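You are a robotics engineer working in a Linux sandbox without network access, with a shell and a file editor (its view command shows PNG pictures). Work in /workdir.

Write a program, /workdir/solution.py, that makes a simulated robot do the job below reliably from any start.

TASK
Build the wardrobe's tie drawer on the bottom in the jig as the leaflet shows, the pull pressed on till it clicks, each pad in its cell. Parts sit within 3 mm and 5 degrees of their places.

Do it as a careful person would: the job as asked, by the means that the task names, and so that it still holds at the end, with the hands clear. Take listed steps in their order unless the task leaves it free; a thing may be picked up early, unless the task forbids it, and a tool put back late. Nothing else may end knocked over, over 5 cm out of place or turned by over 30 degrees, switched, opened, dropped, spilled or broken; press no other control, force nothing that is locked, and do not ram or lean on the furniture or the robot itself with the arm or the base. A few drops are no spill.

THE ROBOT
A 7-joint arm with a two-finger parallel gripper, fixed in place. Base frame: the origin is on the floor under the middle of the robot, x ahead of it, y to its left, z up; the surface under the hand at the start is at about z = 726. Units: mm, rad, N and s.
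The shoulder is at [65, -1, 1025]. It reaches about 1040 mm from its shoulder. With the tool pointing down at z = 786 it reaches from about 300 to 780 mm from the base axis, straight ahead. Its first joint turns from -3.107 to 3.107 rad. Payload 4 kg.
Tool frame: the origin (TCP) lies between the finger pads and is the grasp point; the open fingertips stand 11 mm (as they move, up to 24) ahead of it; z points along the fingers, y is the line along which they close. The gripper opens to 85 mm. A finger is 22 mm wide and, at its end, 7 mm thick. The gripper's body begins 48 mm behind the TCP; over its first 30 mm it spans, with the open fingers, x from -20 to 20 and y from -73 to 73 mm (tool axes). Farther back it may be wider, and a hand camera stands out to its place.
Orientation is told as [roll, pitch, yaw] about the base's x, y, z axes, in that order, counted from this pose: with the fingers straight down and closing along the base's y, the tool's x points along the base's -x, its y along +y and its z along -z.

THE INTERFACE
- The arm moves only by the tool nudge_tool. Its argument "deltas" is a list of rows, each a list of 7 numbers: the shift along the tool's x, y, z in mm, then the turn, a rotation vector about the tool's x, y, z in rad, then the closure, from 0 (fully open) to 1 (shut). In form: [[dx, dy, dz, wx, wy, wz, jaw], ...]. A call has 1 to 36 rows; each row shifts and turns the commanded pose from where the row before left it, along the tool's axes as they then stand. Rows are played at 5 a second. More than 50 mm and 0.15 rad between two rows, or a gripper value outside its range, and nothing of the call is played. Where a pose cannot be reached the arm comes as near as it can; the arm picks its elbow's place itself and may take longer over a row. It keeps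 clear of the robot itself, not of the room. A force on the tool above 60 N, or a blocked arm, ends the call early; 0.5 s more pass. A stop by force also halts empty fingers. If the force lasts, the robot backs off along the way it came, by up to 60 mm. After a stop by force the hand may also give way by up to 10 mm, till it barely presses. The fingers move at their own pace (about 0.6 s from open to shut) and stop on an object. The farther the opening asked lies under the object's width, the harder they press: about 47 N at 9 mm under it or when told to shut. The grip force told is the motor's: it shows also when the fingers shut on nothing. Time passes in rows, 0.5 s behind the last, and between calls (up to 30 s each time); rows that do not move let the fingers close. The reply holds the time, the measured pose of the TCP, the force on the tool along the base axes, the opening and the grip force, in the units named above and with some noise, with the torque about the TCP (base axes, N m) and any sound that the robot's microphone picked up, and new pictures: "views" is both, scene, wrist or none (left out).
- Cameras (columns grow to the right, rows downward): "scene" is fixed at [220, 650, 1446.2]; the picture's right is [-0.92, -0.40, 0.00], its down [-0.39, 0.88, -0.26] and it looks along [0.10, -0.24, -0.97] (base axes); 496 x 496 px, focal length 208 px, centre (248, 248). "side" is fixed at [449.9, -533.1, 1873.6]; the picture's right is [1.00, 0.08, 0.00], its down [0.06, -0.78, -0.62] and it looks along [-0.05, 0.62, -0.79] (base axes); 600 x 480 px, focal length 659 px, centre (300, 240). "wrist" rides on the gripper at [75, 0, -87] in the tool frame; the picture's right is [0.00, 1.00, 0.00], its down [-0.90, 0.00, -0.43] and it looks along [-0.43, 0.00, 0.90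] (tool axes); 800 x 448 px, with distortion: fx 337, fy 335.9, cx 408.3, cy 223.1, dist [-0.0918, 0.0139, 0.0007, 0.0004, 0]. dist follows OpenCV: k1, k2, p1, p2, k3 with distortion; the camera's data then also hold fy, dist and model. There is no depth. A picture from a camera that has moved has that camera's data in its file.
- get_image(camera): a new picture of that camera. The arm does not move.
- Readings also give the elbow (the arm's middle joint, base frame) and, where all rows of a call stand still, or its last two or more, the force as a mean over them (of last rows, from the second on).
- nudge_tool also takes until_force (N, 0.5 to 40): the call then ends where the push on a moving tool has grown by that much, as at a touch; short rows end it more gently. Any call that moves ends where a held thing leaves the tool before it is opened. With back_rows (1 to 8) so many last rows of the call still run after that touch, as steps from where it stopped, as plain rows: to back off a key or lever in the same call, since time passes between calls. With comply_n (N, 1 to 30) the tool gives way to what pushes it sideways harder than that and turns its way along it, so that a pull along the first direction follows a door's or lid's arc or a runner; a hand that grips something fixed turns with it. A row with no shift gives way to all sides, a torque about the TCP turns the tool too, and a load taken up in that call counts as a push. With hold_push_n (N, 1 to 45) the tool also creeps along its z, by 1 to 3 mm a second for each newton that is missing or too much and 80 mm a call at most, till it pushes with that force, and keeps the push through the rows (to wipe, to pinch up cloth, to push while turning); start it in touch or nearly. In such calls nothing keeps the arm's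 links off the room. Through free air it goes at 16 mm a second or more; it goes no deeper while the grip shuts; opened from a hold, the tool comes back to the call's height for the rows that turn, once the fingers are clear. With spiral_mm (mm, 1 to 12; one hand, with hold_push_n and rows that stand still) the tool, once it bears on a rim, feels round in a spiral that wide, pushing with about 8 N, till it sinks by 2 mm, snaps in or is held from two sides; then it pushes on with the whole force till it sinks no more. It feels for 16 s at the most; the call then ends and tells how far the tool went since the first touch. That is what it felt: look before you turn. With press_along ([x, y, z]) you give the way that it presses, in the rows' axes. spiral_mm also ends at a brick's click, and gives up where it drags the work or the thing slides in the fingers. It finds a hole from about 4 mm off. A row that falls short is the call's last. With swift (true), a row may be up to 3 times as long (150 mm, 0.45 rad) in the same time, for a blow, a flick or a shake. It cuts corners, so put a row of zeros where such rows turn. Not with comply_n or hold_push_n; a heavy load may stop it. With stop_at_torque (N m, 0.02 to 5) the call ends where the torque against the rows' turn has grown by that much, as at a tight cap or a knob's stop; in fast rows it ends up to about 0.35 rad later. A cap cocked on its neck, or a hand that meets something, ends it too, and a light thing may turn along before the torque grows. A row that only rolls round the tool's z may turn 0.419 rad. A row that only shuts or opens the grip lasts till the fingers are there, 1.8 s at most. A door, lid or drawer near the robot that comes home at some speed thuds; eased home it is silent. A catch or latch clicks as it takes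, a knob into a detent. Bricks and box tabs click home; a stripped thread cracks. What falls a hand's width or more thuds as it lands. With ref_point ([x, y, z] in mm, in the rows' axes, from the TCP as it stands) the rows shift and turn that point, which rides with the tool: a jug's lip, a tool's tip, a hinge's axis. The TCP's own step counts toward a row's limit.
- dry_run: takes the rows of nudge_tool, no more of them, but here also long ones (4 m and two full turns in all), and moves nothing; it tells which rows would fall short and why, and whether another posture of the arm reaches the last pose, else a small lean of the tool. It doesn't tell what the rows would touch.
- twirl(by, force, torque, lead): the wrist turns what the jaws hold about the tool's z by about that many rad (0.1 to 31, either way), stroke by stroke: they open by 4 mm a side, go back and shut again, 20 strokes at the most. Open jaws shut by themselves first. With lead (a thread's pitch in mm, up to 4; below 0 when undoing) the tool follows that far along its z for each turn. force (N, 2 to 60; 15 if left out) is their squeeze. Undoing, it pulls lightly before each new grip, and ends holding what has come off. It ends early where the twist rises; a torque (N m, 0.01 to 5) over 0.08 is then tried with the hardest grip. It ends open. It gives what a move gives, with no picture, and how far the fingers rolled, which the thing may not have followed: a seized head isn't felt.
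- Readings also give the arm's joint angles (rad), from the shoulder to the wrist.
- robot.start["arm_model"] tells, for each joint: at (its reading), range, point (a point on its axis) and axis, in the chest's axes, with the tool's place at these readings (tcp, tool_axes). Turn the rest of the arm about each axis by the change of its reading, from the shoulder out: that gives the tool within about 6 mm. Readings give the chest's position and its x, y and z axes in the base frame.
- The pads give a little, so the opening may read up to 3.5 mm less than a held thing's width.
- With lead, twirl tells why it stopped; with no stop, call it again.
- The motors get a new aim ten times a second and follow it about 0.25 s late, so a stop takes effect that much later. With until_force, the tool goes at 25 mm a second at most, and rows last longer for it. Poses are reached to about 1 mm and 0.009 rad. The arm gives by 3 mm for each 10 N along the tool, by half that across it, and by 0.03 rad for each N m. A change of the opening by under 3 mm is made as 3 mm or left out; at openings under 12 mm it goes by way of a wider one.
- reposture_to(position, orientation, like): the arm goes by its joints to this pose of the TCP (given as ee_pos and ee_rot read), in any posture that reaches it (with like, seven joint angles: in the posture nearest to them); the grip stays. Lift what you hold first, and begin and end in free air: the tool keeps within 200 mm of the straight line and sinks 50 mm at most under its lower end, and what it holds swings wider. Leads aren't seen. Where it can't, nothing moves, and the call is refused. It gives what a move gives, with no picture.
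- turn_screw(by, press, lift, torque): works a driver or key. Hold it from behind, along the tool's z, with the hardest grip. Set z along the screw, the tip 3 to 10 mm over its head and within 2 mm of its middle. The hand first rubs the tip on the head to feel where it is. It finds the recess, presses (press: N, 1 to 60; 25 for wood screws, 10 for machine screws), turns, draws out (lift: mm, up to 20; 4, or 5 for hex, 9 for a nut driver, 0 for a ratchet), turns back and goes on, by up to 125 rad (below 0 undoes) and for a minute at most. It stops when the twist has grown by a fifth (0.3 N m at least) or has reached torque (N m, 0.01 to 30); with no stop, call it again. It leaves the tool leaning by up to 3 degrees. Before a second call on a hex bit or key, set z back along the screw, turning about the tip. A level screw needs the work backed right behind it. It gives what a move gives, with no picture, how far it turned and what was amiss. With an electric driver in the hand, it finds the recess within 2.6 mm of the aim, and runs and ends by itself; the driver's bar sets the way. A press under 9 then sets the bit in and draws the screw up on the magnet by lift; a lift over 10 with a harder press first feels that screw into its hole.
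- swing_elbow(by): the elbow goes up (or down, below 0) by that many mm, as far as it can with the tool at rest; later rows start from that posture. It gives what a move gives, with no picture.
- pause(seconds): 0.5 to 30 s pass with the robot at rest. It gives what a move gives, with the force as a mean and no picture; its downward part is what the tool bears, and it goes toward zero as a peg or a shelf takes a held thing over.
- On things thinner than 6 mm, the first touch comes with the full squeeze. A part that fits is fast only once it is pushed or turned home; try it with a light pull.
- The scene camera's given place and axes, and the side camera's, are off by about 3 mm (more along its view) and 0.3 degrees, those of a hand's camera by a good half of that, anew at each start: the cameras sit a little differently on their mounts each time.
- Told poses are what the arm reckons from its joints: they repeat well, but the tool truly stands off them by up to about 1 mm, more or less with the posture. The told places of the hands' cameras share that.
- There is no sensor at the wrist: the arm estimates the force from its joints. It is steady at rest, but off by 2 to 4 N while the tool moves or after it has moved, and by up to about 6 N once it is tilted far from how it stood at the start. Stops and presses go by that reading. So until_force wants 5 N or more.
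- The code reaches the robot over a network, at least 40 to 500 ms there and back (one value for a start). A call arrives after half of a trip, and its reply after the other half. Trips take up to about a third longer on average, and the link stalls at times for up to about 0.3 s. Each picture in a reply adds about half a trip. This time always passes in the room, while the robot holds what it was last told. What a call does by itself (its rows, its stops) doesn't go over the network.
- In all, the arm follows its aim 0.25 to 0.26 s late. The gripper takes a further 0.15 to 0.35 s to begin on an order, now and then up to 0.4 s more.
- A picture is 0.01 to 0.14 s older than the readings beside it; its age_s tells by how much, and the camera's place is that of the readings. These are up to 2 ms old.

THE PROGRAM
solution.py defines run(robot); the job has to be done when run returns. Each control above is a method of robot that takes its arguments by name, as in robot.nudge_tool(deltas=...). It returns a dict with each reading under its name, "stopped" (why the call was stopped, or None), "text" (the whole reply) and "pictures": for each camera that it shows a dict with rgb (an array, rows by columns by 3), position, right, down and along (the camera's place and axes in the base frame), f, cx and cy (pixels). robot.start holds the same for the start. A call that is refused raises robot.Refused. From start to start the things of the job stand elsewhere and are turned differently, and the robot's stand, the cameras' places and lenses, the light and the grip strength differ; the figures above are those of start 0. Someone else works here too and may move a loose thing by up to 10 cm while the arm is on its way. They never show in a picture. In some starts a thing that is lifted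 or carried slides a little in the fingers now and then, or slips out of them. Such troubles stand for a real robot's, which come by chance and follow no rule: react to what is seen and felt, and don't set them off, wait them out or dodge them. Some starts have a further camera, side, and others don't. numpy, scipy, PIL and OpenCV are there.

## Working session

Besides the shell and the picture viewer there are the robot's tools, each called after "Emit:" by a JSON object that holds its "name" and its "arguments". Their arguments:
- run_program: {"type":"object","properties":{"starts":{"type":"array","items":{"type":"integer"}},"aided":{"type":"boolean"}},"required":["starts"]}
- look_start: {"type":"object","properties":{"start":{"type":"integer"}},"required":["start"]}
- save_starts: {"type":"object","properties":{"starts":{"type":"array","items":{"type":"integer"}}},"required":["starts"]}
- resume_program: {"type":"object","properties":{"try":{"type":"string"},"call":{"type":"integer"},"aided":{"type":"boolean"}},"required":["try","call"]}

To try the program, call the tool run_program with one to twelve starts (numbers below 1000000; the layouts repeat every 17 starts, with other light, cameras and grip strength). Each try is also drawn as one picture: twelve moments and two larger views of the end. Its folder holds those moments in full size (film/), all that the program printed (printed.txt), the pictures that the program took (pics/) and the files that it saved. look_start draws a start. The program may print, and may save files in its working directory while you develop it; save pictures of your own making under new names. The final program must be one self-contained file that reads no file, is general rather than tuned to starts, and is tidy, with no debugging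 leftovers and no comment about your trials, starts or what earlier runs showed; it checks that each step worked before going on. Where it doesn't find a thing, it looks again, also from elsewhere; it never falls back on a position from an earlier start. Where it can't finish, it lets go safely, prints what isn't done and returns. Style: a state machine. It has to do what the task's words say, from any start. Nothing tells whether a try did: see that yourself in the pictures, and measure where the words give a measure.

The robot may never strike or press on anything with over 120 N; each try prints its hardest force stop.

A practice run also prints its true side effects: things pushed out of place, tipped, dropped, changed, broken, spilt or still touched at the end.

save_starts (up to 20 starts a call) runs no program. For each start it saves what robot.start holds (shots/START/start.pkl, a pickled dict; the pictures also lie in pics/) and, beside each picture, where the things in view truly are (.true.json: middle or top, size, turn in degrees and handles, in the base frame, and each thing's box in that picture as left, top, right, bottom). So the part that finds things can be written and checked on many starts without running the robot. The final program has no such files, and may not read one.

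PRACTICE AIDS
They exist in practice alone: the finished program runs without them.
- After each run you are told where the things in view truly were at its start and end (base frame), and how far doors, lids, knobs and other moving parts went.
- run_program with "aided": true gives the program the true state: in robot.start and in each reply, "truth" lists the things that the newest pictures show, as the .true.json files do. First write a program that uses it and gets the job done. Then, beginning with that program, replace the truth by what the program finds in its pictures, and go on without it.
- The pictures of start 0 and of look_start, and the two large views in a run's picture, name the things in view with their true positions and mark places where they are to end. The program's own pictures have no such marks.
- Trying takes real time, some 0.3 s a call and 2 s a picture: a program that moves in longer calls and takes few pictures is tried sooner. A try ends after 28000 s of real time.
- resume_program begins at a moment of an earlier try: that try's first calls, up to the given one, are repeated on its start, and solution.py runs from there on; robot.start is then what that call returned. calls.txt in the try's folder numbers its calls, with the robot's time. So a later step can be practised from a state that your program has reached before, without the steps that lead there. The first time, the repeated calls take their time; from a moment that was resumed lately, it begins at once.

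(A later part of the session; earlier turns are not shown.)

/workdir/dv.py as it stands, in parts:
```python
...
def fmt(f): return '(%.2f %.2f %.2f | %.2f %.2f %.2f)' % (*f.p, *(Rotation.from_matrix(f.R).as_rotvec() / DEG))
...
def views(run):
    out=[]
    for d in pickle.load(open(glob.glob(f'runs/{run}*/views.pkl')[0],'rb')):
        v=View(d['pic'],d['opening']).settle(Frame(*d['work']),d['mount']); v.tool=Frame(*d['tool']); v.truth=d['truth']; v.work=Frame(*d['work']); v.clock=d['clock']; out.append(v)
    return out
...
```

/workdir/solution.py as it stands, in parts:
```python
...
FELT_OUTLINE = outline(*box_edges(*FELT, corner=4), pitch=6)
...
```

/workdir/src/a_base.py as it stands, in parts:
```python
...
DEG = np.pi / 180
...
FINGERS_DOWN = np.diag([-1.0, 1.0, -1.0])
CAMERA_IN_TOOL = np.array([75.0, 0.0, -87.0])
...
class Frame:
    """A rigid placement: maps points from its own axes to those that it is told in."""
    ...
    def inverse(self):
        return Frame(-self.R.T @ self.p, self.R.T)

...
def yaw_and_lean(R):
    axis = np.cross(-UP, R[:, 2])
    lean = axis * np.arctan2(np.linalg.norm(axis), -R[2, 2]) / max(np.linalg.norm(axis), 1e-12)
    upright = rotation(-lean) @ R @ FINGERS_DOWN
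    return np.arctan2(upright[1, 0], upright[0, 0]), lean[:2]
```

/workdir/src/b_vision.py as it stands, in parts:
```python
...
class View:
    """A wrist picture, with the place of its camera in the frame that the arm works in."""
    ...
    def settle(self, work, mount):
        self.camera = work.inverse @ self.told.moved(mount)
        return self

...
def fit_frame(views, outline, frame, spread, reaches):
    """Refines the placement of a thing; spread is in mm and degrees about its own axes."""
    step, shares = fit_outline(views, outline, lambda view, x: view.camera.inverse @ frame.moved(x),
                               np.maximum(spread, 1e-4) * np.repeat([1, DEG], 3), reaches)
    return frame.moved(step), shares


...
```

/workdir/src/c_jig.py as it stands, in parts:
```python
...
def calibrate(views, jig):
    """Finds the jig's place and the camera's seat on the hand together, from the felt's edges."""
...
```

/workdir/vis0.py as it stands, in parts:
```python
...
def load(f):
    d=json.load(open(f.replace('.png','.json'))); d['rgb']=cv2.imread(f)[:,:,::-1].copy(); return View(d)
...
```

View /workdir/start0/pics/000_side.png

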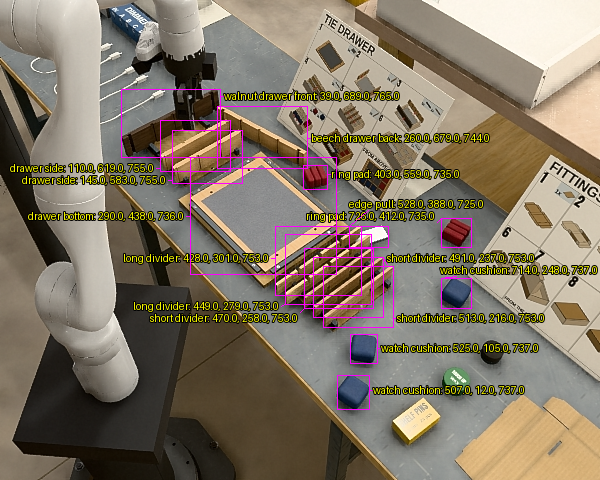

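```bash
cd /workdir && cat runs/011_start1/notes.txt | cut -c1-220 | head -120; ls runs/011_start1 runs/011_start1/pics | head -30; ls shots/0 shots/0/pics; ls tmp | head -50
```

```text
  t=1.0 tcp [ 457.8  -38.1 1090.3] yaw 0.0 lean [ 0. -0.] off [-0.3  0.2  0.3] F [-1.  0. -0.] op 85.1 0.1  
  t=10.1 tcp [ 434.1  180.3 1066.6] yaw -157.0 lean [  6.  -13.9] off [-0.1  0.2 -0.1] F [-2.  1. -1.] op 85.1 0.1  
  view 0
  t=15.9 tcp [-75.5  -0.8 133.2] yaw 0.1 lean [ 0.1 -0.1] off [-0.5 -0.8  0.2] F [-0. -1.  1.] op 85.1 0.0  
  view 1
  t=19.4 tcp [  0.2  54.4 133.8] yaw -90.0 lean [-0.2 -0. ] off [ 0.2 -0.6  0.8] F [-1. -1. -1.] op 85.1 0.0  
  view 2
  t=21.5 tcp [  0.7 -17.  132.1] yaw -89.8 lean [22.  -0.2] off [ 0.7 -0.   0.8] F [ 0. -1. -0.] op 85.1 0.1  
  view 3
  t=25.6 tcp [ 75.   -0.3 133. ] yaw 180.0 lean [ 0.1 -0.2] off [ 0.  -0.3 -0. ] F [-2.  1. -1.] op 85.1 0.1  
  view 4
jig (414.12 -45.35 741.13 | -0.00 -0.00 -90.01) [-1.40405328 -0.51137597  2.54350772  0.00140867 -0.00032622 -0.00121602] 1.0
== left side
  t=26.7 tcp [ 76.8  -0.5 150.7] yaw 179.9 lean [ 0.1 -0.2] off [-0.1 -0.   0.7] F [-1.  1.  0.] op 85.1 0.0  
  t=30.6 tcp [-204.6   17.6  101.4] yaw -90.0 lean [-0.2  0. ] off [ 0.4 -0.4 -0.6] F [-1. -3. -1.] op 26.8 0.0  
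  view 5
rack (-0.08 0.34 0.01 | -0.00 0.00 -0.01) 1.0
  t=31.6 tcp [-204.9   18.    71.9] yaw -90.0 lean [-0.3 -0. ] off [-0.2 -0.  -0.1] F [-1. -1. -0.] op 26.8 0.0  
  t=33.7 tcp [-205.    17.8   41.7] yaw -90.0 lean [-0.3 -0. ] off [-0.3 -0.2 -0.3] F [-0. -2. -1.] op 26.8 0.0 {'until_force': 12} 
  t=35.2 tcp [-204.9   18.    42. ] yaw -90.0 lean [-0.   0.1] off [-0.2 -0.  -0. ] F [-1. -2. -0.] op 12.1 38.3  
  t=36.2 tcp [-204.9   17.8   42. ] yaw -90.0 lean [-0.   0.1] off [-0.2 -0.2 -0. ] F [-0. -2. -1.] op 12.1 38.0  
  view 6
gripped (-0.20 1.09 0.03 | -0.00 -0.00 -0.24) 0.9193548387096774
  t=37.6 tcp [-205.    18.    62.2] yaw -90.0 lean [0.1 0.1] off [-0.2  0.   0.2] F [-1. -2. -2.] op 12.1 37.8  
  t=38.8 tcp [-204.6   18.2  130.9] yaw -90.0 lean [0.1 0.1] off [0.2 0.2 0.9] F [-1. -2. -1.] op 12.1 37.2  
  t=40.7 tcp [-120.9   17.4   58.7] yaw -90.0 lean [0.1 0.1] off [ 0.2 -0.3 -0.3] F [-0.  0. -0.] op 12.1 37.7  
  view 7
held loose (-0.00 0.02 -0.33 | 0.00 -0.87 -0.05) 0.8412698412698413
held tight (0.08 0.03 0.00 | 0.00 -0.00 0.02) 0.7777777777777778
felt (0.01 0.01 0.01 | 0.00 -0.00 -0.02) 0.7608695652173914
err (0.44 -0.13 -0.25 | -0.00 0.04 -0.23) [  0.41  -0.13 -48.25]
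  t=42.5 tcp [-121.1   18.3   59. ] yaw -89.6 lean [0.1 0.1] off [-0.3  0.5  0. ] F [ 1. -0. -0.] op 12.1 37.9  
  view 8
held loose (-1.42 0.04 0.52 | -0.00 -1.25 -0.02) 0.84375
held tight (0.08 -0.01 0.00 | 0.00 -0.00 -0.02) 0.7903225806451613
felt (0.08 -0.19 0.14 | -0.00 -0.00 -0.00) 0.7346938775510204
err (-0.45 -0.16 -0.04 | -0.00 0.09 0.21) [ -0.52  -0.16 -48.04]
  t=44.3 tcp [-121.3   17.8   58.8] yaw -89.8 lean [0.1 0.1] off [-0.4  0.  -0.2] F [ 2. -0.  0.] op 12.1 37.8  
  view 9
held loose (-0.06 -0.03 -0.42 | 0.00 -1.17 -0.15) 0.8125
held tight (0.07 -0.04 0.00 | 0.00 -0.00 -0.05) 0.8064516129032258
felt (-0.06 -0.23 -0.10 | 0.00 0.00 -0.01) 0.7608695652173914
err (0.10 -0.58 -0.22 | -0.04 0.09 -0.06) [  0.02  -0.62 -48.22]
  t=46.1 tcp [-121.    17.2   58.8] yaw -89.8 lean [-0.3  0.1] off [-0.3 -0.6 -0.2] F [ 0. -1.  1.] op 12.1 38.3  
  view 10
held loose (-0.06 -0.03 -0.43 | 0.00 -1.23 -0.15) 0.8153846153846154
held tight (0.08 -0.02 0.00 | 0.00 -0.00 -0.03) 0.7580645161290323
felt (-0.03 -0.03 -0.05 | 0.00 0.00 -0.01) 0.7608695652173914
err (0.48 -0.31 0.23 | -0.00 -0.34 -0.02) [  0.76  -0.31 -47.77]
  t=47.9 tcp [-120.6   18.3   58.6] yaw -89.8 lean [-0.2 -0.4] off [0.1 0.3 0. ] F [-1. -2.  1.] op 12.1 37.6  
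  view 11
held loose (-0.05 -0.05 -0.41 | 0.00 -1.13 -0.17) 0.84375
held tight (0.06 -0.06 0.00 | 0.00 -0.00 -0.09) 0.8064516129032258
felt (-0.03 -0.07 -0.05 | 0.00 0.00 -0.01) 0.6545454545454545
err (-0.40 0.40 -0.28 | 0.46 -0.21 -0.11) [ -0.22   0.79 -48.28]
  t=50.5 tcp [-120.9   18.3   49.5] yaw -89.8 lean [-0.2 -0.4] off [-0.2  0.3 -0.1] F [-1. -2. -1.] op 12.1 37.9 {'until_force': 8} 
entered True
  t=51.8 tcp [-121.3   18.2   48.4] yaw -89.8 lean [-0.2 -0.4] off [-0.6  0.2  0.5] F [-0. -3. -0.] op 12.1 37.3 {'until_force': 30} 
  t=53.6 tcp [-121.    18.3   48.1] yaw -89.8 lean [0.2 0. ] off [-0.3  0.3 13.2] F [ 2. -8. 29.] op 12.1 38.0  
depth 0.17569731018785717
  t=55.9 tcp [-120.8   17.8   50.8] yaw -89.8 lean [ 0.1 -0.3] off [-0.1 -0.2 -0.1] F [ 0. -3. -1.] op 12.1 37.4  
  t=57.4 tcp [-120.8   18.5   47.9] yaw -89.8 lean [ 0.2 -0.2] off [-0.1  0.5  4. ] F [-0. -4.  6.] op 12.1 37.9  
  t=58.9 tcp [-120.9   18.6   48.1] yaw -89.8 lean [ 0.2 -0.3] off [-0.2  0.6  0.2] F [-0. -3.  1.] op 12.1 37.8  
  t=60.3 tcp [-120.9   18.6   48.1] yaw -89.8 lean [ 0.2 -0.3] off [-0.2  0.6  0.2] F [-0. -2. -0.] op 25.9 0.1  
  t=62.0 tcp [-120.5   17.5   98.4] yaw -89.8 lean [ 0.2 -0.3] off [ 0.2 -0.5  0.5] F [-1. -2. -1.] op 25.9 0.0  
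  view 12
home (-0.61 0.23 0.34 | -0.00 -0.04 -0.08) 1.0
== right side
  t=63.2 tcp [-120.6   18.2  151.2] yaw -89.8 lean [ 0.1 -0.2] off [0.  0.3 1.2] F [-2.  0. -0.] op 25.9 0.0  
  t=65.2 tcp [-254.9   17.6  101.2] yaw -89.8 lean [ 0. -0.] off [ 0.1 -0.4 -0.8] F [-0. -1. -2.] op 25.9 0.0  
  view 13
rack (0.16 -0.44 -0.11 | 0.00 -0.00 -0.01) 1.0
  t=66.2 tcp [-254.1   17.7   70.9] yaw -89.8 lean [ 0.  -0.1] off [ 0.5 -0.4 -1. ] F [-1. -0. -0.] op 25.9 0.1  
  t=68.2 tcp [-255.    18.1   42. ] yaw -90.3 lean [ 0. -0.] off [-0.4 -0.   0.1] F [-0. -1.  0.] op 25.9 0.1 {'until_force': 12} 
  t=69.5 tcp [-254.9   18.4   42.1] yaw -90.3 lean [-0.1  0.5] off [-0.3  0.3  0.2] F [-1.  0.  0.] op 12.1 37.5  
  t=70.6 tcp [-254.9   18.4   42.1] yaw -90.3 lean [-0.1  0.5] off [-0.3  0.3  0.2] F [-1. -1.  0.] op 12.1 37.8  
  view 14
gripped (0.29 -0.62 0.12 | 0.00 0.00 -0.09) 0.984375
  t=71.9 tcp [-254.6   18.5   62.2] yaw -90.3 lean [-0.1  0.5] off [0.1 0.3 0.2] F [-0. -1. -1.] op 12.1 38.2  
  t=73.2 tcp [-255.    18.2  130.9] yaw -90.3 lean [-0.1  0.1] off [-0.3 -0.   0.9] F [ 0. -1. -1.] op 12.1 38.0  
  t=76.4 tcp [118.9  16.5  58.7] yaw -90.4 lean [-0.1  0.5] off [-0.6 -1.6 -0.3] F [-1. -0. -1.] op 12.1 37.6  
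  view 15
held loose (0.03 0.03 -0.06 | 0.00 0.41 -0.04) 0.84375
held tight (-0.02 0.01 0.02 | 0.00 0.00 -0.01) 0.875
felt (-0.15 -0.04 0.24 | 0.00 0.00 -0.03) 0.6111111111111112
err (-1.43 0.60 -0.70 | 0.07 0.12 -0.16) [ -1.53   0.66 -48.7 ]
  t=78.2 tcp [119.4  18.4  59.3] yaw -90.1 lean [0.  0.1] off [-0.1  0.4 -0.1] F [-1.  1. -1.] op 12.1 37.8  
  view 16
held loose (0.03 -0.04 -0.06 | 0.00 0.41 0.02) 0.8615384615384616
held tight (-0.02 -0.04 0.02 | 0.00 0.00 0.02) 0.8923076923076924
felt (-0.22 -0.12 0.35 | -0.00 0.00 -0.03) 0.6
err (0.33 -0.14 -0.10 | -0.34 0.01 0.12) [  0.32  -0.42 -48.1 ]
  t=80.1 tcp [119.8  18.5  59.6] yaw -90.3 lean [0.  0.2] off [0.8 0.4 0.2] F [ 1.  0. -1.] op 12.1 38.1  
  view 17
held loose (0.03 -0.03 -0.06 | 0.00 0.43 0.01) 0.8461538461538461
held tight (-0.02 -0.00 0.02 | 0.00 0.00 0.00) 0.875
felt (-0.22 -0.09 0.33 | -0.00 0.00 -0.03) 0.5915492957746479
err (0.46 -0.68 0.25 | -0.27 -0.04 -0.05) [  0.49  -0.91 -47.75]
  t=81.9 tcp [118.7  18.4  59.3] yaw -90.3 lean [0.1 0.2] off [-0.2  0.4 -0.1] F [ 1. -0.  0.] op 12.1 38.0  
  view 18
held loose (0.05 -0.06 -0.05 | 0.00 0.38 0.02) 0.8615384615384616
held tight (-0.00 -0.03 0.02 | 0.00 0.00 0.01) 0.9076923076923077
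felt (-0.16 0.12 0.25 | -0.00 0.00 -0.02) 0.6111111111111112
err (0.49 0.42 -0.21 | -0.28 -0.06 -0.03) [  0.54   0.19 -48.21]
  t=83.7 tcp [119.7  18.   59.6] yaw -90.3 lean [0.1 0.2] off [0.8 0.1 0.1] F [-1. -1. -1.] op 12.1 38.1  
  view 19
held loose (0.03 -0.01 -0.06 | 0.00 0.42 -0.00) 0.8461538461538461
held tight (-0.02 0.01 0.02 | 0.00 0.00 -0.03) 0.859375
felt (-0.17 -0.07 0.28 | -0.00 0.00 -0.03) 0.6056338028169014
err (-0.09 -0.25 0.13 | -0.29 -0.08 -0.07) [ -0.02  -0.49 -47.87]
  t=86.3 tcp [119.5  17.6  50.5] yaw -90.3 lean [0.1 0.1] off [ 0.4 -0.3 -0. ] F [-0.  0. -2.] op 12.1 37.5 {'until_force': 8} 
entered True
  t=87.5 tcp [119.2  17.4  48.4] yaw -90.3 lean [0.1 0.2] off [ 0.1 -0.5  0.2] F [-1. -1. -1.] op 12.1 37.1 {'until_force': 30} 
  t=89.4 tcp [119.2  17.8  48.1] yaw -90.3 lean [0.3 0.1] off [ 0.1 -0.1 12.9] F [-4. -7. 27.] op 12.1 37.7  
depth -0.09682744969403956
  t=91.6 tcp [119.7  17.6  51.1] yaw -90.2 lean [0.1 0.2] off [ 0.6 -0.3 -0.1] F [-3. -1. -1.] op 12.1 37.9  
  t=93.1 tcp [119.6  17.9  47.9] yaw -90.3 lean [0.3 0.1] off [0.5 0.  3.7] F [-3. -2.  6.] op 12.1 37.7  
  t=94.6 tcp [119.7  17.9  48.1] yaw -90.3 lean [0.2 0.1] off [ 0.6  0.  -0.1] F [-2. -1.  2.] op 12.1 38.1  
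  t=95.9 tcp [119.7  18.   48.1] yaw -90.3 lean [0.2 0.1] off [ 0.6  0.1 -0.1] F [-3. -1.  2.] op 25.9 0.1  
  t=97.6 tcp [119.8  17.6  98.6] yaw -90.2 lean [-0.1  0. ] off [ 0.7 -0.3  0.4] F [-1. -1.  0.] op 25.9 0.0  
runs/011_start1:
calls.txt
film
film.png
notes.txt
pics
printed.txt
solution.py
views.pkl

runs/011_start1/pics:
000_scene.json
000_scene.png
000_side.json
000_side.png
000_wrist.json
000_wrist.png
004_wrist.json
004_wrist.png
005_wrist.json
005_wrist.png
007_wrist.json
007_wrist.png
008_wrist.json
008_wrist.png
010_wrist.json
010_wrist.png
013_wrist.json
013_wrist.png
018_wrist.json
shots/0:
pics
start.pkl

shots/0/pics:
000_scene.json
000_scene.png
000_scene.true.json
000_side.json
000_side.png
000_side.true.json
000_wrist.json
000_wrist.png
000_wrist.true.json
a.png
b.png
c.png
d.png
h004.npy
m.png
scene_a.png
scene_b.png
side_a.png
side_b.png
wr_a.png
wr_b.png
```

```bash
cd /workdir && python -c "
import json
d=json.load(open('shots/0/pics/000_side.true.json'))
print(type(d))
for t in (d if isinstance(d,list) else d.get('things',d)): print(t)
" | cut -c1-330; ls runs/003_start1/pics runs/004_start1/pics runs/005_start4/pics | head -80; sed -n 120,260p runs/011_start1/notes.txt | cut -c1-200
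```

```text
<class 'dict'>
{'name': 'drawer side', 'centre': [145.0, 583.0, 755.0], 'size': [12.0, 192.0, 55.0], 'yaw': -45.0, 'tilt': 0, 'foot_top_z': [728.0, 783.0], 'box': [172, 130, 242, 183]}
{'name': 'drawer side', 'centre': [110.0, 619.0, 755.0], 'size': [12.0, 192.0, 55.0], 'yaw': 135.0, 'tilt': 0, 'foot_top_z': [728.0, 783.0], 'box': [160, 120, 230, 171]}
{'name': 'beech drawer back', 'centre': [260.0, 679.0, 744.0], 'size': [276.0, 12.0, 48.0], 'yaw': 147.0, 'tilt': 0, 'foot_top_z': [720.0, 768.0], 'box': [217, 106, 307, 168]}
{'name': 'walnut drawer front', 'centre': [39.0, 689.0, 765.0], 'size': [276.0, 12.0, 60.0], 'yaw': -135.0, 'tilt': 0, 'foot_top_z': [735.0, 795.0], 'box': [121, 89, 220, 157]}
{'name': 'long divider', 'centre': [428.0, 301.0, 753.0], 'size': [235.0, 6.0, 36.0], 'yaw': 45.0, 'tilt': 0, 'foot_top_z': [735.0, 771.0], 'box': [275, 226, 361, 295]}
{'name': 'long divider', 'centre': [449.0, 279.0, 753.0], 'size': [235.0, 6.0, 36.0], 'yaw': 45.0, 'tilt': 0, 'foot_top_z': [735.0, 771.0], 'box': [285, 234, 371, 304]}
{'name': 'short divider', 'centre': [470.0, 258.0, 753.0], 'size': [187.0, 6.0, 36.0], 'yaw': 45.0, 'tilt': 0, 'foot_top_z': [735.0, 771.0], 'box': [304, 248, 373, 308]}
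{'name': 'short divider', 'centre': [491.0, 237.0, 753.0], 'size': [187.0, 6.0, 36.0], 'yaw': 45.0, 'tilt': 0, 'foot_top_z': [735.0, 771.0], 'box': [313, 257, 383, 317]}
{'name': 'short divider', 'centre': [513.0, 216.0, 753.0], 'size': [187.0, 6.0, 36.0], 'yaw': 45.0, 'tilt': 0, 'foot_top_z': [735.0, 771.0], 'box': [323, 266, 393, 327]}
{'name': 'watch cushion', 'centre': [507.0, 12.0, 737.0], 'size': [48.0, 48.0, 34.0], 'yaw': -122.0, 'tilt': 0, 'foot_top_z': [720.0, 754.0], 'box': [337, 375, 369, 409]}
{'name': 'watch cushion', 'centre': [525.0, 105.0, 737.0], 'size': [48.0, 48.0, 34.0], 'yaw': -6.0, 'tilt': 0, 'foot_top_z': [720.0, 754.0], 'box': [350, 334, 377, 363]}
{'name': 'watch cushion', 'centre': [714.0, 248.0, 737.0], 'size': [48.0, 48.0, 34.0], 'yaw': -123.0, 'tilt': 0, 'foot_top_z': [720.0, 754.0], 'box': [441, 278, 471, 308]}
{'name': 'ring pad', 'centre': [726.0, 412.0, 735.0], 'size': [48.0, 48.0, 30.0], 'yaw': 148.0, 'tilt': 0, 'foot_top_z': [720.0, 750.0], 'box': [441, 218, 471, 247]}
{'name': 'ring pad', 'centre': [403.0, 559.0, 735.0], 'size': [48.0, 48.0, 30.0], 'yaw': 112.0, 'tilt': 0, 'foot_top_z': [720.0, 750.0], 'box': [303, 165, 327, 189]}
{'name': 'edge pull', 'centre': [528.0, 388.0, 725.0], 'size': [90.0, 34.0, 11.0], 'yaw': -153.0, 'tilt': 0, 'foot_top_z': [720.0, 731.0], 'box': [349, 226, 388, 247]}
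{'name': 'drawer bottom', 'centre': [290.0, 438.0, 736.0], 'size': [276.0, 204.0, 9.0], 'yaw': -45.0, 'tilt': 0, 'foot_top_z': [732.0, 741.0], 'box': [190, 157, 336, 274]}
runs/003_start1/pics:
000_scene.json
000_scene.png
000_side.json
000_side.png
000_wrist.json
000_wrist.png
001_wrist.json
001_wrist.png
002_wrist.json
002_wrist.png
003_wrist.json
003_wrist.png
005_wrist.json
005_wrist.png
006_wrist.json
006_wrist.png
007_wrist.json
007_wrist.png
008_wrist.json
008_wrist.png
010_wrist.json
010_wrist.png
011_wrist.json
011_wrist.png
012_wrist.json
012_wrist.png
013_wrist.json
013_wrist.png
015_wrist.json
015_wrist.png
016_wrist.json
016_wrist.png
017_wrist.json
017_wrist.png
019_wrist.json
019_wrist.png
020_wrist.json
020_wrist.png
021_wrist.json
021_wrist.png
023_wrist.json
023_wrist.png
024_wrist.json
024_wrist.png
025_wrist.json
025_wrist.png
027_wrist.json
027_wrist.png
028_wrist.json
028_wrist.png
029_wrist.json
029_wrist.png
030_wrist.json
030_wrist.png
031_wrist.json
031_wrist.png
033_wrist.json
033_wrist.png
034_wrist.json
034_wrist.png
035_wrist.json
035_wrist.png
037_wrist.json
037_wrist.png

runs/004_start1/pics:
000_scene.json
000_scene.png
000_side.json
000_side.png
000_wrist.json
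000_wrist.png
004_wrist.json
004_wrist.png
005_wrist.json
005_wrist.png
006_wrist.json
006_wrist.png
008_wrist.json
  t=97.6 tcp [119.8  17.6  98.6] yaw -90.2 lean [-0.1  0. ] off [ 0.7 -0.3  0.4] F [-1. -1.  0.] op 25.9 0.0  
  view 20
home (0.06 -0.08 0.84 | -0.00 0.91 -0.01) 0.94
== front
  t=98.9 tcp [119.4  17.8 150.7] yaw -90.2 lean [-0.1  0. ] off [ 0.1 -0.   0.7] F [ 1. -1.  0.] op 25.9 0.1  
  t=102.4 tcp [-354.8    0.2  113.9] yaw -90.2 lean [-0.1  0. ] off [ 0.2  0.2 -0.1] F [-1. -2. -0.] op 25.9 0.0  
  view 21
rack (-0.60 0.64 -0.15 | -0.00 0.00 -0.12) 0.41304347826086957
  t=103.3 tcp [-354.6    1.1   83.8] yaw -90.2 lean [-0.1  0. ] off [-0.3  0.5 -0.1] F [-0. -1. -1.] op 25.9 0.1  
  t=105.4 tcp [-353.9    1.2   53.8] yaw -90.2 lean [-0.1  0. ] off [ 0.4  0.6 -0.1] F [ 0. -2. -1.] op 25.9 0.0 {'until_force': 12} 
  t=106.7 tcp [-354.2    1.2   53.9] yaw -90.1 lean [-0.1  0.1] off [0.1 0.6 0. ] F [-1. -2. -1.] op 12.1 38.0  
  t=107.8 tcp [-354.1    1.2   53.9] yaw -90.1 lean [-0.1  0.1] off [0.2 0.6 0. ] F [-1. -2. -1.] op 12.1 38.1  
  view 22
gripped (-0.14 0.61 -0.20 | -0.00 -0.00 -0.80) 0.3333333333333333
  t=109.2 tcp [-353.6    0.6   74.4] yaw -90.2 lean [-0.1  0. ] off [ 0.7 -0.2  0.5] F [-1. -1. -2.] op 12.1 37.7  
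  t=110.2 tcp [-353.7    0.2  135.8] yaw -90.2 lean [-0.1  0. ] off [ 0.6 -0.6  0.8] F [-0. -1. -1.] op 12.1 37.3  
  t=113.9 tcp [ -1.2 -95.1 112.8] yaw 0.6 lean [ 0.1 -0.2] off [-0.2  0.7  0.7] F [-1. -0.  2.] op 12.1 37.6  
  view 23
held loose (-1.40 0.53 0.13 | 0.00 0.15 -0.22) 0.3076923076923077
held tight (0.06 -0.00 0.00 | 0.00 0.00 -0.00) 0.022727272727272728
felt (-0.15 -0.08 -0.06 | -0.00 0.00 -0.03) 0.5675675675675675
err (-0.29 -0.51 0.85 | 0.20 -0.14 -0.03) [ -0.13  -0.3  -59.15]
  t=115.7 tcp [ -1.8 -94.4 112.6] yaw 0.7 lean [ 0.3 -0.4] off [-0.7  0.4  0.7] F [-3.  0.  1.] op 12.1 37.7  
  view 24
held loose (-1.47 0.54 -0.00 | 0.00 0.17 -0.06) 0.35185185185185186
held tight (0.00 0.18 -0.00 | 0.00 -0.00 -0.19) 0.13636363636363635
felt (0.07 0.26 0.19 | 0.00 0.00 -0.04) 0.5333333333333333
err (-1.03 0.50 0.38 | 0.40 -0.35 -0.15) [ -0.66   0.92 -59.61]
  t=117.5 tcp [ -1.1 -95.  112.9] yaw 0.6 lean [0.1 0.1] off [0.  0.3 0.7] F [-3.  1. -0.] op 12.1 38.0  
  view 25
held loose (-1.44 0.56 -0.26 | 0.00 -0.05 -0.12) 0.25
held tight (0.14 -0.00 0.00 | 0.00 0.00 -0.01) 0.022727272727272728
felt (-0.01 0.05 0.06 | 0.00 0.00 -0.03) 0.5844155844155844
err (-0.55 -0.39 0.69 | 0.26 0.19 -0.00) [ -0.75  -0.11 -59.31]
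  t=119.3 tcp [ -0.2 -94.5 112.3] yaw 0.8 lean [0.2 0. ] off [0.2 0.4 0.1] F [-1.  1. -1.] op 12.1 38.3  
  view 26
held loose (-0.12 0.55 -0.40 | 0.00 -0.08 -0.09) 0.2909090909090909
held tight (0.14 -0.06 0.00 | 0.00 0.00 0.08) 0.045454545454545456
felt (-0.16 0.15 0.09 | 0.00 0.00 -0.03) 0.5333333333333333
err (0.31 0.20 0.17 | 0.34 0.12 0.18) [  0.18   0.55 -59.83]
  t=121.1 tcp [ -0.1 -94.7 112. ] yaw 0.7 lean [ 0. -0.] off [ 0.3  0.4 -0.1] F [-1. -0.  0.] op 12.1 37.2  
  view 27
held loose (-0.01 0.57 -0.38 | 0.00 -0.07 -0.10) 0.25925925925925924
held tight (0.13 0.01 0.00 | 0.00 0.00 -0.02) 0.045454545454545456
felt (-0.13 -0.13 -0.03 | -0.00 0.00 -0.03) 0.5675675675675675
err (0.53 -0.07 0.24 | 0.13 0.07 0.01) [  0.46   0.06 -59.76]
  t=122.9 tcp [ -0.  -94.3 109.7] yaw 0.8 lean [ 0.  -0.1] off [0.3 0.7 6.6] F [-2.  0.  0.] op 12.1 37.7 {'until_force': 8} stopped in row 5: the force on the tool changed by as much as was asked; th
entered False
  t=135.7 tcp [ -8.1 -95.9 100.8] yaw 0.5 lean [ 0.7 -1.1] off [-8.1 -1.6 -8.9] F [-0. -1. -2.] op 12.1 37.0 {'hold_push_n': 15, 'spiral_mm': 2} stopped in row 3: it sank and bears again, or is held f
clock: 135.7
ee_pos: [318.2, -37.2, 841.9]
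ee_rot: [0.012, -0.019, -1.562]
wrist_force: [-1.3, 0.3, -1.8]
mean force: [0.56, 2.62, 8.04]
torque: [-0.2, -0.47, -0.13]
opening: 12.1
grasp_force: 37.0
joint angles: [-0.442, 0.297, -0.38, 2.384, 0.279, 0.483, 1.41]
elbow: [166.8, -56.9, 1428.0]
joints allow a turn about the tool's z of: [6.283, -3.142]
the tool went since the first touch: [-1.6, 8.0, -8.7]
chest position: [0.1, 0.0, 1024.9]
chest axes: [[1.0, 0.0, 0.0], [0.0, 1.0, 0.0], [0.0, 0.0, 1.0]]
stopped in row 3: it sank and bears again, or is held from two sides; the commanded pose is now the measured one
  t=137.6 tcp [-11.1 -95.4  90.1] yaw 0.6 lean [ 0.9 -1.5] off [-3.   0.5 30.3] F [-3. -2.  1.] op 12.1 36.9 {'until_force': 30} stopped in row 6: the force on the tool changed by as much as was asked
  t=140.9 tcp [-10.8 -94.4  59.8] yaw 0.5 lean [ 1.5 -2. ] off [ 0.3  1.  13. ] F [-2. -6. 38.] op 12.1 38.1  
depth 0.010720501228178136
  t=143.1 tcp [-10.7 -95.2  63.2] yaw 0.5 lean [ 0.9 -1.6] off [0.4 0.2 0.4] F [-2. -2. -1.] op 12.1 37.9  
  t=144.6 tcp [-10.3 -95.   59.7] yaw 0.5 lean [ 1.  -1.7] off [0.8 0.4 3.9] F [-2. -3. 10.] op 12.1 37.7  
  t=146.1 tcp [-10.2 -95.2  60.1] yaw 0.5 lean [ 0.9 -1.6] off [0.9 0.2 0.3] F [-2. -2. -1.] op 12.1 37.9  
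  t=147.4 tcp [-10.2 -95.2  60.2] yaw 0.5 lean [ 0.9 -1.6] off [0.9 0.2 0.4] F [-2. -2.  1.] op 26.5 0.0  
  t=149.0 tcp [-11.  -95.2 110.7] yaw 0.5 lean [ 1.  -1.6] off [0.1 0.2 0.9] F [-2. -0.  1.] op 26.5 0.1  
  view 28
home (1.88 -0.05 -0.55 | -0.00 0.37 0.37) 0.3712574850299401
== back
  t=150.0 tcp [-11.3 -95.  150.5] yaw 0.5 lean [ 1.1 -1.6] off [-0.2  0.3  0.5] F [-2. -1. -1.] op 26.5 0.1  
  t=153.9 tcp [-304.3   -0.5  102.3] yaw -90.0 lean [-0.2  0.1] off [ 0.7 -0.5  0.3] F [ 0. -0. -0.] op 26.5 0.1  
  view 29
rack (0.11 0.31 -0.02 | -0.00 -0.00 0.01) 0.9945945945945946
  t=154.9 tcp [-304.1    0.3   71.8] yaw -90.1 lean [-0.2  0.1] off [ 0.5  0.4 -0.2] F [-2.  0. -0.] op 26.5 0.1  
  t=157.0 tcp [-303.9    0.    41.8] yaw -90.0 lean [-0.2  0.1] off [ 0.7  0.1 -0.2] F [-1. -2.  0.] op 26.5 0.1 {'until_force': 12} 
  t=158.5 tcp [-304.4    0.    42. ] yaw -90.0 lean [-0.2  0.2] off [ 0.2  0.1 -0. ] F [-3. -2.  0.] op 12.1 38.0  
  t=159.6 tcp [-304.4    0.    42. ] yaw -90.0 lean [-0.2  0.2] off [ 0.2  0.1 -0. ] F [-3. -2.  0.] op 12.1 38.3  
  view 30
gripped (0.09 1.52 -0.05 | -0.00 -0.00 -0.06) 0.8939393939393939
  t=160.9 tcp [-304.     0.    61.7] yaw -90.0 lean [-0.2  0.1] off [ 0.6  0.1 -0.3] F [-3. -1. -1.] op 12.1 37.9  
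  t=162.0 tcp [-304.2    0.2  123.7] yaw -90.0 lean [ 0.1 -0.2] off [0.4 0.3 0.7] F [ 0. -2. -2.] op 12.1 37.9  
  t=165.7 tcp [ 0.4 96.8 99.8] yaw -180.0 lean [ 0.2 -0.1] off [ 0.3 -0.2 -0.2] F [-1. -1. -1.] op 12.1 37.8  
  view 31
held loose (0.10 -0.13 -0.85 | -0.00 0.28 0.04) 0.8125
held tight (0.01 -0.09 -0.02 | -0.00 -0.00 0.07) 0.8125
felt (0.00 -0.15 0.06 | -0.00 0.00 0.03) 0.5588235294117647
err (-2.00 0.49 -0.47 | -0.03 0.27 0.04) [ -2.23   0.46 -48.47]
  t=167.5 tcp [ -1.7  97.1 100.1] yaw -179.9 lean [-0.2 -0.2] off [ 0.1 -0.2 -0.2] F [-2. -1. -0.] op 12.1 38.0  
  view 32
held loose (0.11 -0.12 -0.73 | -0.00 0.22 0.05) 0.8125
held tight (0.02 -0.12 -0.02 | -0.00 -0.00 0.06) 0.8095238095238095
felt (0.00 -0.24 0.05 | -0.00 0.00 0.04) 0.5714285714285714
err (0.34 -0.19 -0.03 | 0.42 0.32 0.07) [  0.07   0.16 -48.02]
  t=170.1 tcp [-1.5 97.6 92.2] yaw -180.0 lean [-0.2  0.2] off [0.3 0.4 1. ] F [-2.  0.  1.] op 12.1 37.5 {'until_force': 8} 
entered True
  t=171.8 tcp [-0.1 97.2 88.9] yaw -179.9 lean [-0.3 -0.1] off [ 1.7 -0.  40.8] F [ 1. -1.  2.] op 12.1 37.8 {'until_force': 30} stopped in row 5: the force on the tool changed by as much as was asked
  t=175.7 tcp [  2.2 100.3  53. ] yaw 179.4 lean [ 0.5 -0.3] off [ 2.3  3.1 17.9] F [ 4. -5. 36.] op 12.1 38.1  
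depth 4.927440145882926
  t=178.0 tcp [ 1.7 98.7 53.4] yaw 179.9 lean [ 0.4 -0.3] off [1.8 1.5 2.3] F [5. 0. 5.] op 12.1 38.2  
  t=179.4 tcp [ 1.6 98.8 53.4] yaw 179.9 lean [ 0.4 -0.3] off [1.7 1.6 9.3] F [ 5. -4. 19.] op 12.1 38.0  
  t=180.9 tcp [ 1.6 98.8 53.4] yaw 179.7 lean [ 0.4 -0.3] off [1.7 1.6 5.3] F [ 5. -2. 11.] op 12.1 37.3  
  t=183.0 tcp [ 1.7 98.8 53.5] yaw 179.9 lean [ 0.4 -0.3] off [1.8 1.6 5.4] F [-0. -1.  0.] op 26.5 0.1  
  t=184.7 tcp [-1.8 96.9 98.1] yaw 179.8 lean [-0.2  0.1] off [-1.7 -0.3  0. ] F [-1. -1. -1.] op 26.5 0.0  
  view 33
home (0.80 -0.87 1.07 | -0.00 0.36 -0.04) 0.4024390243902439
== first long divider
  t=185.9 tcp [ -2.5  96.9 151.1] yaw 179.8 lean [-0.1  0.1] off [-0.7 -0.   1.1] F [-1. -0. -1.] op 26.5 0.0  
  t=189.8 tcp [196.1   0.3  89.2] yaw -89.8 lean [ 0. -0.] off [ 1.1  0.3 -0.8] F [-1. -2. -1.] op 20.3 0.0  
  view 34
rack (0.08 -0.19 -0.01 | 0.00 0.00 -0.04) 0.9580838323353293
  t=190.7 tcp [195.7   0.4  60. ] yaw -89.9 lean [ 0. -0.] off [ 0.5  0.3 -0. ] F [-2. -2. -2.] op 20.3 0.0  
  t=192.8 tcp [195.1   0.8  29.8] yaw -89.8 lean [ 0. -0.] off [-0.1  0.7 -0.2] F [-0. -1. -0.] op 20.3 0.0 {'until_force': 12} 
  t=194.1 tcp [195.1   0.9  30. ] yaw -89.8 lean [ 0.  -0.1] off [-0.1  0.8 -0. ] F [-0. -1. -0.] op 5.9 36.5  
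  t=195.2 tcp [195.1   0.9  30. ] yaw -89.8 lean [0.1 0. ] off [-0.1  0.8 -0. ] F [-1. -1.  1.] op 5.9 36.8  
  view 35
gripped (0.01 -0.82 0.08 | 0.00 0.00 0.13) 0.8918918918918919
  t=196.6 tcp [195.1   0.6  50.2] yaw -89.8 lean [ 0.1 -0.1] off [-0.1  0.3  0.2] F [-1. -2. -2.] op 5.9 37.1  
  t=197.6 tcp [195.3   0.9 111.8] yaw -89.8 lean [ 0. -0.] off [0.1 0.6 0.8] F [-1. -1. -1.] op 5.9 37.3  
  t=201.3 tcp [  1.2 -29.5  87.4] yaw -179.9 lean [0.2 0. ] off [ 0.2  0.7 -0.5] F [-0. -1. -1.] op 5.9 36.7  
  view 36
held loose (0.11 0.27 -0.21 | 0.00 1.29 0.10) 0.75
held tight (0.26 0.31 -0.02 | -0.00 0.00 0.08) 0.7432432432432432
felt (-0.00 -0.23 0.11 | -0.00 -0.00 -0.00) 0.9803921568627451
err (1.69 0.62 -0.83 | 0.19 0.01 0.08) [  1.68   0.73 -36.83]
  t=203.2 tcp [ -0.  -29.4  87.6] yaw 179.9 lean [ 0.2 -0. ] off [ 0.5  0.8 -0.6] F [-1. -2. -1.] op 5.9 36.8  
  view 37
held loose (0.12 0.24 -0.27 | 0.00 1.33 0.08) 0.75
held tight (0.27 0.29 -0.02 | -0.00 0.00 0.07) 0.7432432432432432
felt (-0.00 -0.73 0.04 | -0.00 -0.00 -0.01) 0.98
err (0.39 1.15 -0.67 | 0.21 0.09 -0.09) [  0.33   1.29 -36.67]
  t=204.9 tcp [ -1.  -30.8  87.6] yaw 179.8 lean [-0.3  0. ] off [-0.7 -0.1 -0.7] F [-1. -2. -1.] op 5.9 36.9  
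  view 38
held loose (0.15 0.24 -0.20 | 0.00 0.95 0.07) 0.75
held tight (0.26 0.28 -0.02 | -0.00 0.00 0.06) 0.7466666666666667
felt (-0.00 -0.52 0.03 | -0.00 -0.00 -0.00) 0.9607843137254902
```

```bash
cd /workdir && cat runs/011_start1/pics/010_wrist.json; echo; cat > t6.py <<'E'
from dv import *
V=views('011')
L=[]
for v in V:
    c=(v.work@v.tool).inverse@v.told
    L.append(c)
m=L[0]
A=np.array([np.r_[(m.inverse@c).p,Rotation.from_matrix((m.inverse@c).R).as_rotvec()/DEG] for c in L])
print(m.p, A.std(0), len(A))
import pickle
for s in range(0,17,3):
    st=pickle.load(open(f'shots/{s}/start.pkl','rb'))
    p=st['pictures']['wrist']; v=View(p,85)
    R = Rotation.from_euler("xyz", st["ee_rot"]).as_matrix() @ FINGERS_DOWN
    c=Frame(st['ee_pos'],R).inverse@v.told
    print(s,c.p.round(1),c.R[:,2].round(3),v.focal,v.centre,st['ee_pos'],list(st['pictures']))
print([k for k in st])
E
python t6.py; cat t5.py | head -40
```

```text
{"position": [412.3, -197.4, 962.9], "right": [-1.0, 0.003, -0.001], "down": [0.0022, 0.9041, 0.4272], "along": [0.0021, 0.4272, -0.9041], "f": 337.0, "cx": 408.3, "cy": 223.1, "fy": 335.9, "dist": [-0.0918, 0.0139, 0.0007, 0.0004, 0], "model": "radial", "age_s": 0.054}
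[ 74.36294924  -0.17826132 -86.90621384] [0.47696117 0.46511764 0.30533511 0.03259566 0.03623486 0.03489729] 74
0 [ 74.3   0.4 -87.2] [-0.429  0.002  0.903] [337.  335.9] [407.8 222.6] [171.2, 426.9, 1038.1] ['scene', 'wrist', 'side']
3 [ 74.6   0.7 -87. ] [-0.43   0.001  0.903] [337.  335.9] [407.8 222.6] [508.6, -26.9, 998.8] ['scene', 'wrist', 'side']
6 [ 75.5   1.2 -86.9] [-0.43  -0.001  0.903] [337.  335.9] [407.8 222.6] [453.9, 299.2, 1030.9] ['scene', 'wrist', 'side']
9 [ 75.5  -1.2 -86.8] [-0.428  0.002  0.904] [337.  335.9] [407.8 222.6] [460.2, 2.0, 1059.8] ['scene', 'wrist', 'side']
12 [ 74.3  -0.4 -87. ] [-0.428  0.001  0.904] [337.  335.9] [407.8 222.6] [450.2, -305.1, 1031.1] ['scene', 'wrist', 'side']
15 [ 75.7   0.2 -87. ] [-0.431 -0.003  0.902] [337.  335.9] [407.8 222.6] [391.6, 227.5, 978.0] ['scene', 'wrist', 'side']
['stopped', 'text', 'clock', 'ee_pos', 'ee_rot', 'wrist_force', 'torque', 'opening', 'grasp_force', 'joint angles', 'elbow', 'chest position', 'chest axes', 'pictures', 'arm_model']
from dv import *
import time
K=kit(); L=[]
for s in (0,2,3,5,7,9,12,14,15,16):
    J,c,log=pickle.load(open(f'runs/009_start{s}/log.pkl','rb'))
    V={t:View(p,r['opening']) for t,r,p in log}
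    jig,mount,_=calibrate([V[k] for k in ('c0','c1','c2','c3')],Frame([*c[:2],741],J))
    T={}
    for t,r,p in log:
        for x in r['truth']: T[x['name'],tuple(x['centre'])]=(x['name'],jig.inverse(x['centre']),x['yaw']-jig.yaw/DEG)
    print('==',s)
    for part,key,tags in ((K[3],'back',('s0','s1')),(K[2],'front',('s0',)),(K[9],'pull',('s1','s2')),(K[10],'cushion',('s2','s3')),(K[13],'ring',('s2','s3'))):
        out=[]
        for tag in tags:
            v=V[tag].settle(jig,mount); t0=time.time(); C=part.search(v); dt=time.time()-t0
            for g in C:
                m=part.measure(v,g); q=m or g
                n,p,y=min([t for t in T.values() if key in t[0]],key=lambda t:np.hypot(*(t[1]-q.p)[:2]))
                d=(q.p-p)[:2]
                out.append(f"{tag}{'+' if m else '-'}"+(f"({d[0]:.0f},{d[1]:.0f},{wrap(q.yaw/DEG-y,90 if part.turns==4 else 180 if key=='pull' else 360):.0f})" if np.hypot(*d)<25 else f"FALSE({q.p[0]:.0f},{q.p[1]:.0f})")+(str(int(part.ribs_along_x(v,q)==(abs(wrap(q.yaw/DEG-y,180))<45))) if key=='ring' else ''))
        print('  ',key,'%.1fs'%dt,' '.join(out))
```

```bash
cd /workdir && cat >> t6.py <<'E'
print()
for i,(v,a) in enumerate(zip(V,A)):
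    if i<36 or i%4==0:
        T=v.work@v.tool
        print(i, T.p.round(0), round(yaw_and_lean(T.R)[0]/DEG), (T.inverse(v.told.p)-[75,0,-87]).round(2), 'base', (v.told.p-T([75,0,-87])).round(2), a[3:].round(2))
E
python t6.py | tail -48
```

```text
['stopped', 'text', 'clock', 'ee_pos', 'ee_rot', 'wrist_force', 'torque', 'opening', 'grasp_force', 'joint angles', 'elbow', 'chest position', 'chest axes', 'pictures', 'arm_model']

0 [ 434.  180. 1067.] -157 [-0.64 -0.18  0.09] base [-0.61 -0.07 -0.26] [0. 0. 0.]
1 [413.  28. 876.] -90 [-0.07 -0.94 -0.35] base [-0.94 -0.07  0.35] [ 0.08  0.04 -0.01]
2 [468. -47. 876.] 180 [-0.55  0.07 -0.1 ] base [-0.55 -0.07  0.1 ] [ 0.01  0.09 -0.08]
3 [397. -48. 875.] -180 [-0.7   0.37  0.  ] base [-0.64 -0.37 -0.26] [-0.01  0.01 -0.03]
4 [ 413. -122.  876.] 90 [ 0.46  0.79 -0.18] base [-0.79 -0.46  0.18] [0.05 0.08 0.01]
5 [432. 159. 842.] 180 [-0.65  0.17 -0.1 ] base [-0.65 -0.17  0.1 ] [ 0.04  0.01 -0.1 ]
6 [432. 159. 783.] -180 [-0.7   0.56 -0.1 ] base [-0.7  -0.56  0.1 ] [0.08 0.05 0.03]
7 [432.  76. 800.] -180 [-0.71  0.36 -0.13] base [-0.71 -0.36  0.13] [0.07 0.04 0.05]
8 [432.  76. 800.] -180 [-0.93  0.31 -0.15] base [-0.93 -0.32  0.15] [ 0.05  0.1  -0.07]
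9 [432.  76. 800.] -180 [-1.03  0.19  0.05] base [-1.03 -0.19 -0.05] [ 0.06  0.04 -0.03]
10 [431.  76. 800.] -180 [-0.54  0.09 -0.27] base [-0.53 -0.1   0.28] [ 0.02  0.08 -0.02]
11 [432.  75. 800.] -180 [-0.86  0.58 -0.02] base [-0.86 -0.58  0.03] [ 0.04  0.02 -0.02]
12 [432.  75. 840.] -180 [-0.65  0.4  -0.2 ] base [-0.65 -0.4   0.2 ] [ 0.04  0.02 -0.02]
13 [432. 210. 842.] -180 [-0.8   0.27  0.  ] base [-0.8  -0.27  0.  ] [ 0.07  0.03 -0.  ]
14 [433. 210. 783.] 180 [-0.98  0.2  -0.28] base [-0.98 -0.2   0.28] [ 0.11  0.09 -0.05]
15 [ 431. -164.  800.] 180 [-0.77  0.23  0.05] base [-0.77 -0.22 -0.05] [ 0.04  0.01 -0.05]
16 [ 432. -165.  800.] 180 [-1.   0.4 -0.1] base [-1.   -0.39  0.1 ] [ 0.04 -0.05 -0.04]
17 [ 433. -165.  801.] 180 [-1.    0.42 -0.2 ] base [-1.   -0.42  0.2 ] [ 0.09  0.03 -0.09]
18 [ 432. -164.  800.] 180 [-0.52  0.42  0.15] base [-0.52 -0.42 -0.15] [-0.    0.04 -0.1 ]
19 [ 432. -165.  801.] 180 [-0.92  0.13  0.05] base [-0.92 -0.12 -0.05] [ 0.02  0.04 -0.08]
20 [ 432. -165.  840.] 180 [-0.77  0.23  0.25] base [-0.77 -0.23 -0.25] [ 0.07 -0.02 -0.05]
21 [414. 310. 855.] 180 [-0.97  0.43  0.35] base [-0.97 -0.43 -0.35] [ 0.03  0.01 -0.03]
22 [415. 309. 795.] 180 [-0.87  0.21 -0.05] base [-0.87 -0.21  0.05] [ 0.07  0.01 -0.01]
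23 [319. -44. 854.] -89 [-0.43 -1.02 -0.1 ] base [-1.01 -0.44  0.1 ] [ 0.04 -0.   -0.06]
24 [320. -44. 854.] -89 [-0.49 -0.58 -0.03] base [-0.57 -0.5   0.03] [-0.    0.02 -0.04]
25 [319. -44. 854.] -89 [-0.11 -1.02  0.05] base [-1.02 -0.12 -0.05] [ 0.03  0.08 -0.06]
26 [320. -45. 853.] -89 [ 0.02 -0.7  -0.1 ] base [-0.7   0.01  0.1 ] [0.06 0.06 0.02]
27 [319. -45. 853.] -89 [-0.08 -1.12 -0.3 ] base [-1.12 -0.09  0.3 ] [ 0.02  0.04 -0.05]
28 [319. -34. 852.] -89 [-0.08 -0.85 -0.06] base [-0.85 -0.09  0.05] [ 0.03 -0.03 -0.07]
29 [414. 259. 843.] -180 [-0.76  0.16 -0.02] base [-0.76 -0.16  0.03] [0.   0.02 0.02]
30 [414. 259. 783.] -180 [-0.96  0.57 -0.22] base [-0.96 -0.57  0.23] [ 0.02 -0.02 -0.01]
31 [511. -46. 841.] 90 [ 0.67  1.05 -0.05] base [-1.05 -0.67  0.05] [ 0.01 -0.02 -0.09]
32 [511. -44. 841.] 90 [ 0.46  0.65 -0.17] base [-0.65 -0.46  0.18] [-0.    0.07 -0.03]
33 [511. -44. 839.] 90 [ 0.43  0.97 -0.05] base [-0.98 -0.43  0.05] [ 0.01  0.04 -0.02]
34 [ 414. -241.  830.] -180 [-0.7   0.17  0.  ] base [-0.7  -0.17  0.  ] [0.05 0.05 0.01]
35 [ 415. -240.  771.] -180 [-0.73  0.27 -0.05] base [-0.73 -0.27  0.05] [-0.04  0.05 -0.01]
36 [385. -46. 828.] 90 [ 0.3   0.93 -0.  ] base [-0.93 -0.3   0.  ] [ 0.06  0.04 -0.01]
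40 [384. -44. 829.] 90 [ 0.73  0.59 -0.35] base [-0.59 -0.73  0.35] [0.08 0.05 0.03]
44 [446. -46. 829.] 90 [ 0.3   0.72 -0.5 ] base [-0.72 -0.3   0.5 ] [ 0.04  0.08 -0.01]
48 [445. -44. 829.] 90 [0.5  0.92 0.  ] base [-0.92 -0.5   0.  ] [-0.01  0.02  0.01]
52 [428.  13. 842.] 180 [-0.94  0.12  0.11] base [-0.94 -0.11 -0.12] [ 0.02  0.07 -0.08]
56 [427.  14. 842.] 180 [-0.77 -0.08 -0.15] base [-0.77  0.08  0.15] [ 0.09  0.09 -0.01]
60 [426. -45. 841.] 180 [-0.9   0.28  0.  ] base [-0.9  -0.28  0.  ] [ 0.05  0.02 -0.01]
64 [426. -45. 840.] 180 [-0.67  0.12 -0.05] base [-0.67 -0.12  0.05] [ 0.06  0.11 -0.07]
68 [ 428. -103.  843.] 180 [-0.97  0.37 -0.15] base [-0.97 -0.37  0.15] [ 0.09  0.06 -0.1 ]
72 [ 427. -103.  828.] 180 [-0.57  0.25  0.15] base [-0.57 -0.25 -0.15] [ 0.05 -0.02 -0.  ]
```

```bash
cd /workdir && cat > t6.py <<'E'
from dv import *
V=views('011')
told=[v.told for v in V]; T=[v.work@v.tool for v in V]
Rc=Rotation.from_matrix([t.R.T@c.R for t,c in zip(T,told)]).mean().as_matrix(); print(Rc.round(4), Rotation.from_matrix(Rc).as_euler('zyx',degrees=True))
b=np.mean([c.p-t(CAMERA_IN_TOOL) for t,c in zip(T,told)],0)
src={'told':[Frame(c.p-b,c.R) for c in told],'tool':[t@Frame(CAMERA_IN_TOOL,Rc) for t in T],'mix':[Frame(t.p+c.R@Rc.T@CAMERA_IN_TOOL,c.R) for t,c in zip(T,told)],
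 'mix2':[Frame(c.p-b,t.R@Rc) for t,c in zip(T,told)]}
for k,S in src.items():
    for v,s in zip(V,S): v.told=s
    jig,mount,sh=calibrate(V[1:5],V[5].work)
    print(k,fmt(jig),mount.round(4))
    R=[]
    for g in ((7,8,9,10,11),(15,16,17,18,19),(23,24,25,26,27),(36,37,38,39,40),(1,2,3,4)):
        A=[]
        for i in g:
            f,s=fit_frame([V[i].settle(jig,mount)],FELT_OUTLINE,Frame(),[.5,.5,0,0,0,0.02],(3,2))
            A.append(f.p[:2])
        A=np.array(A); print('   ',g[0],A.mean(0).round(2),A.std(0).round(2))
E
python t6.py
```

```text
[[-0.0009 -0.9027 -0.4302]
 [ 1.     -0.0007 -0.0004]
 [ 0.0001 -0.4302  0.9027]] [ 90.05478588 -25.47832754   0.0285264 ]
told (414.94 -45.05 741.06 | 0.00 0.00 -89.93) [-1.5905 -0.4958  2.4687  0.0015  0.0002 -0.0025]
    7 [-0.1   0.05] [0.23 0.11]
    15 [-0.98 -0.17] [0.16 0.07]
    23 [-0.35  0.2 ] [0.15 0.27]
    36 [ 0.17 -0.34] [0.2  0.18]
    1 [ 0.   -0.02] [0.14 0.08]
tool (415.09 -45.11 741.44 | 0.00 0.00 -89.92) [-1.5978 -0.6052  2.3609  0.0013  0.0004 -0.0025]
    7 [-0.64  0.08] [0.24 0.07]
    15 [-0.37 -0.13] [0.2  0.06]
    23 [-0.48 -0.05] [0.21 0.15]
    36 [ 0.2  -0.53] [0.23 0.19]
    1 [-0.   -0.02] [0.16 0.08]
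mix (415.00 -45.07 741.22 | 0.00 0.00 -89.92) [-1.685  -0.774   2.4416  0.0008  0.0004 -0.0026]
    7 [-0.41  0.2 ] [0.24 0.07]
    15 [-0.79 -0.05] [0.11 0.08]
    23 [-0.45 -0.  ] [0.19 0.15]
    36 [ 0.21 -0.38] [0.22 0.19]
    1 [-0.02 -0.02] [0.09 0.05]
mix2 (415.09 -45.10 741.44 | -0.00 -0.00 -90.01) [-1.3775 -0.2221  2.4079  0.0022  0.0001 -0.001 ]
    7 [-0.34 -0.35] [0.19 0.15]
    15 [-0.06 -0.2 ] [0.31 0.15]
    23 [-0.26  0.15] [0.12 0.26]
    36 [ 0.15 -0.66] [0.22 0.19]
    1 [ 0.04 -0.01] [0.27 0.14]
```

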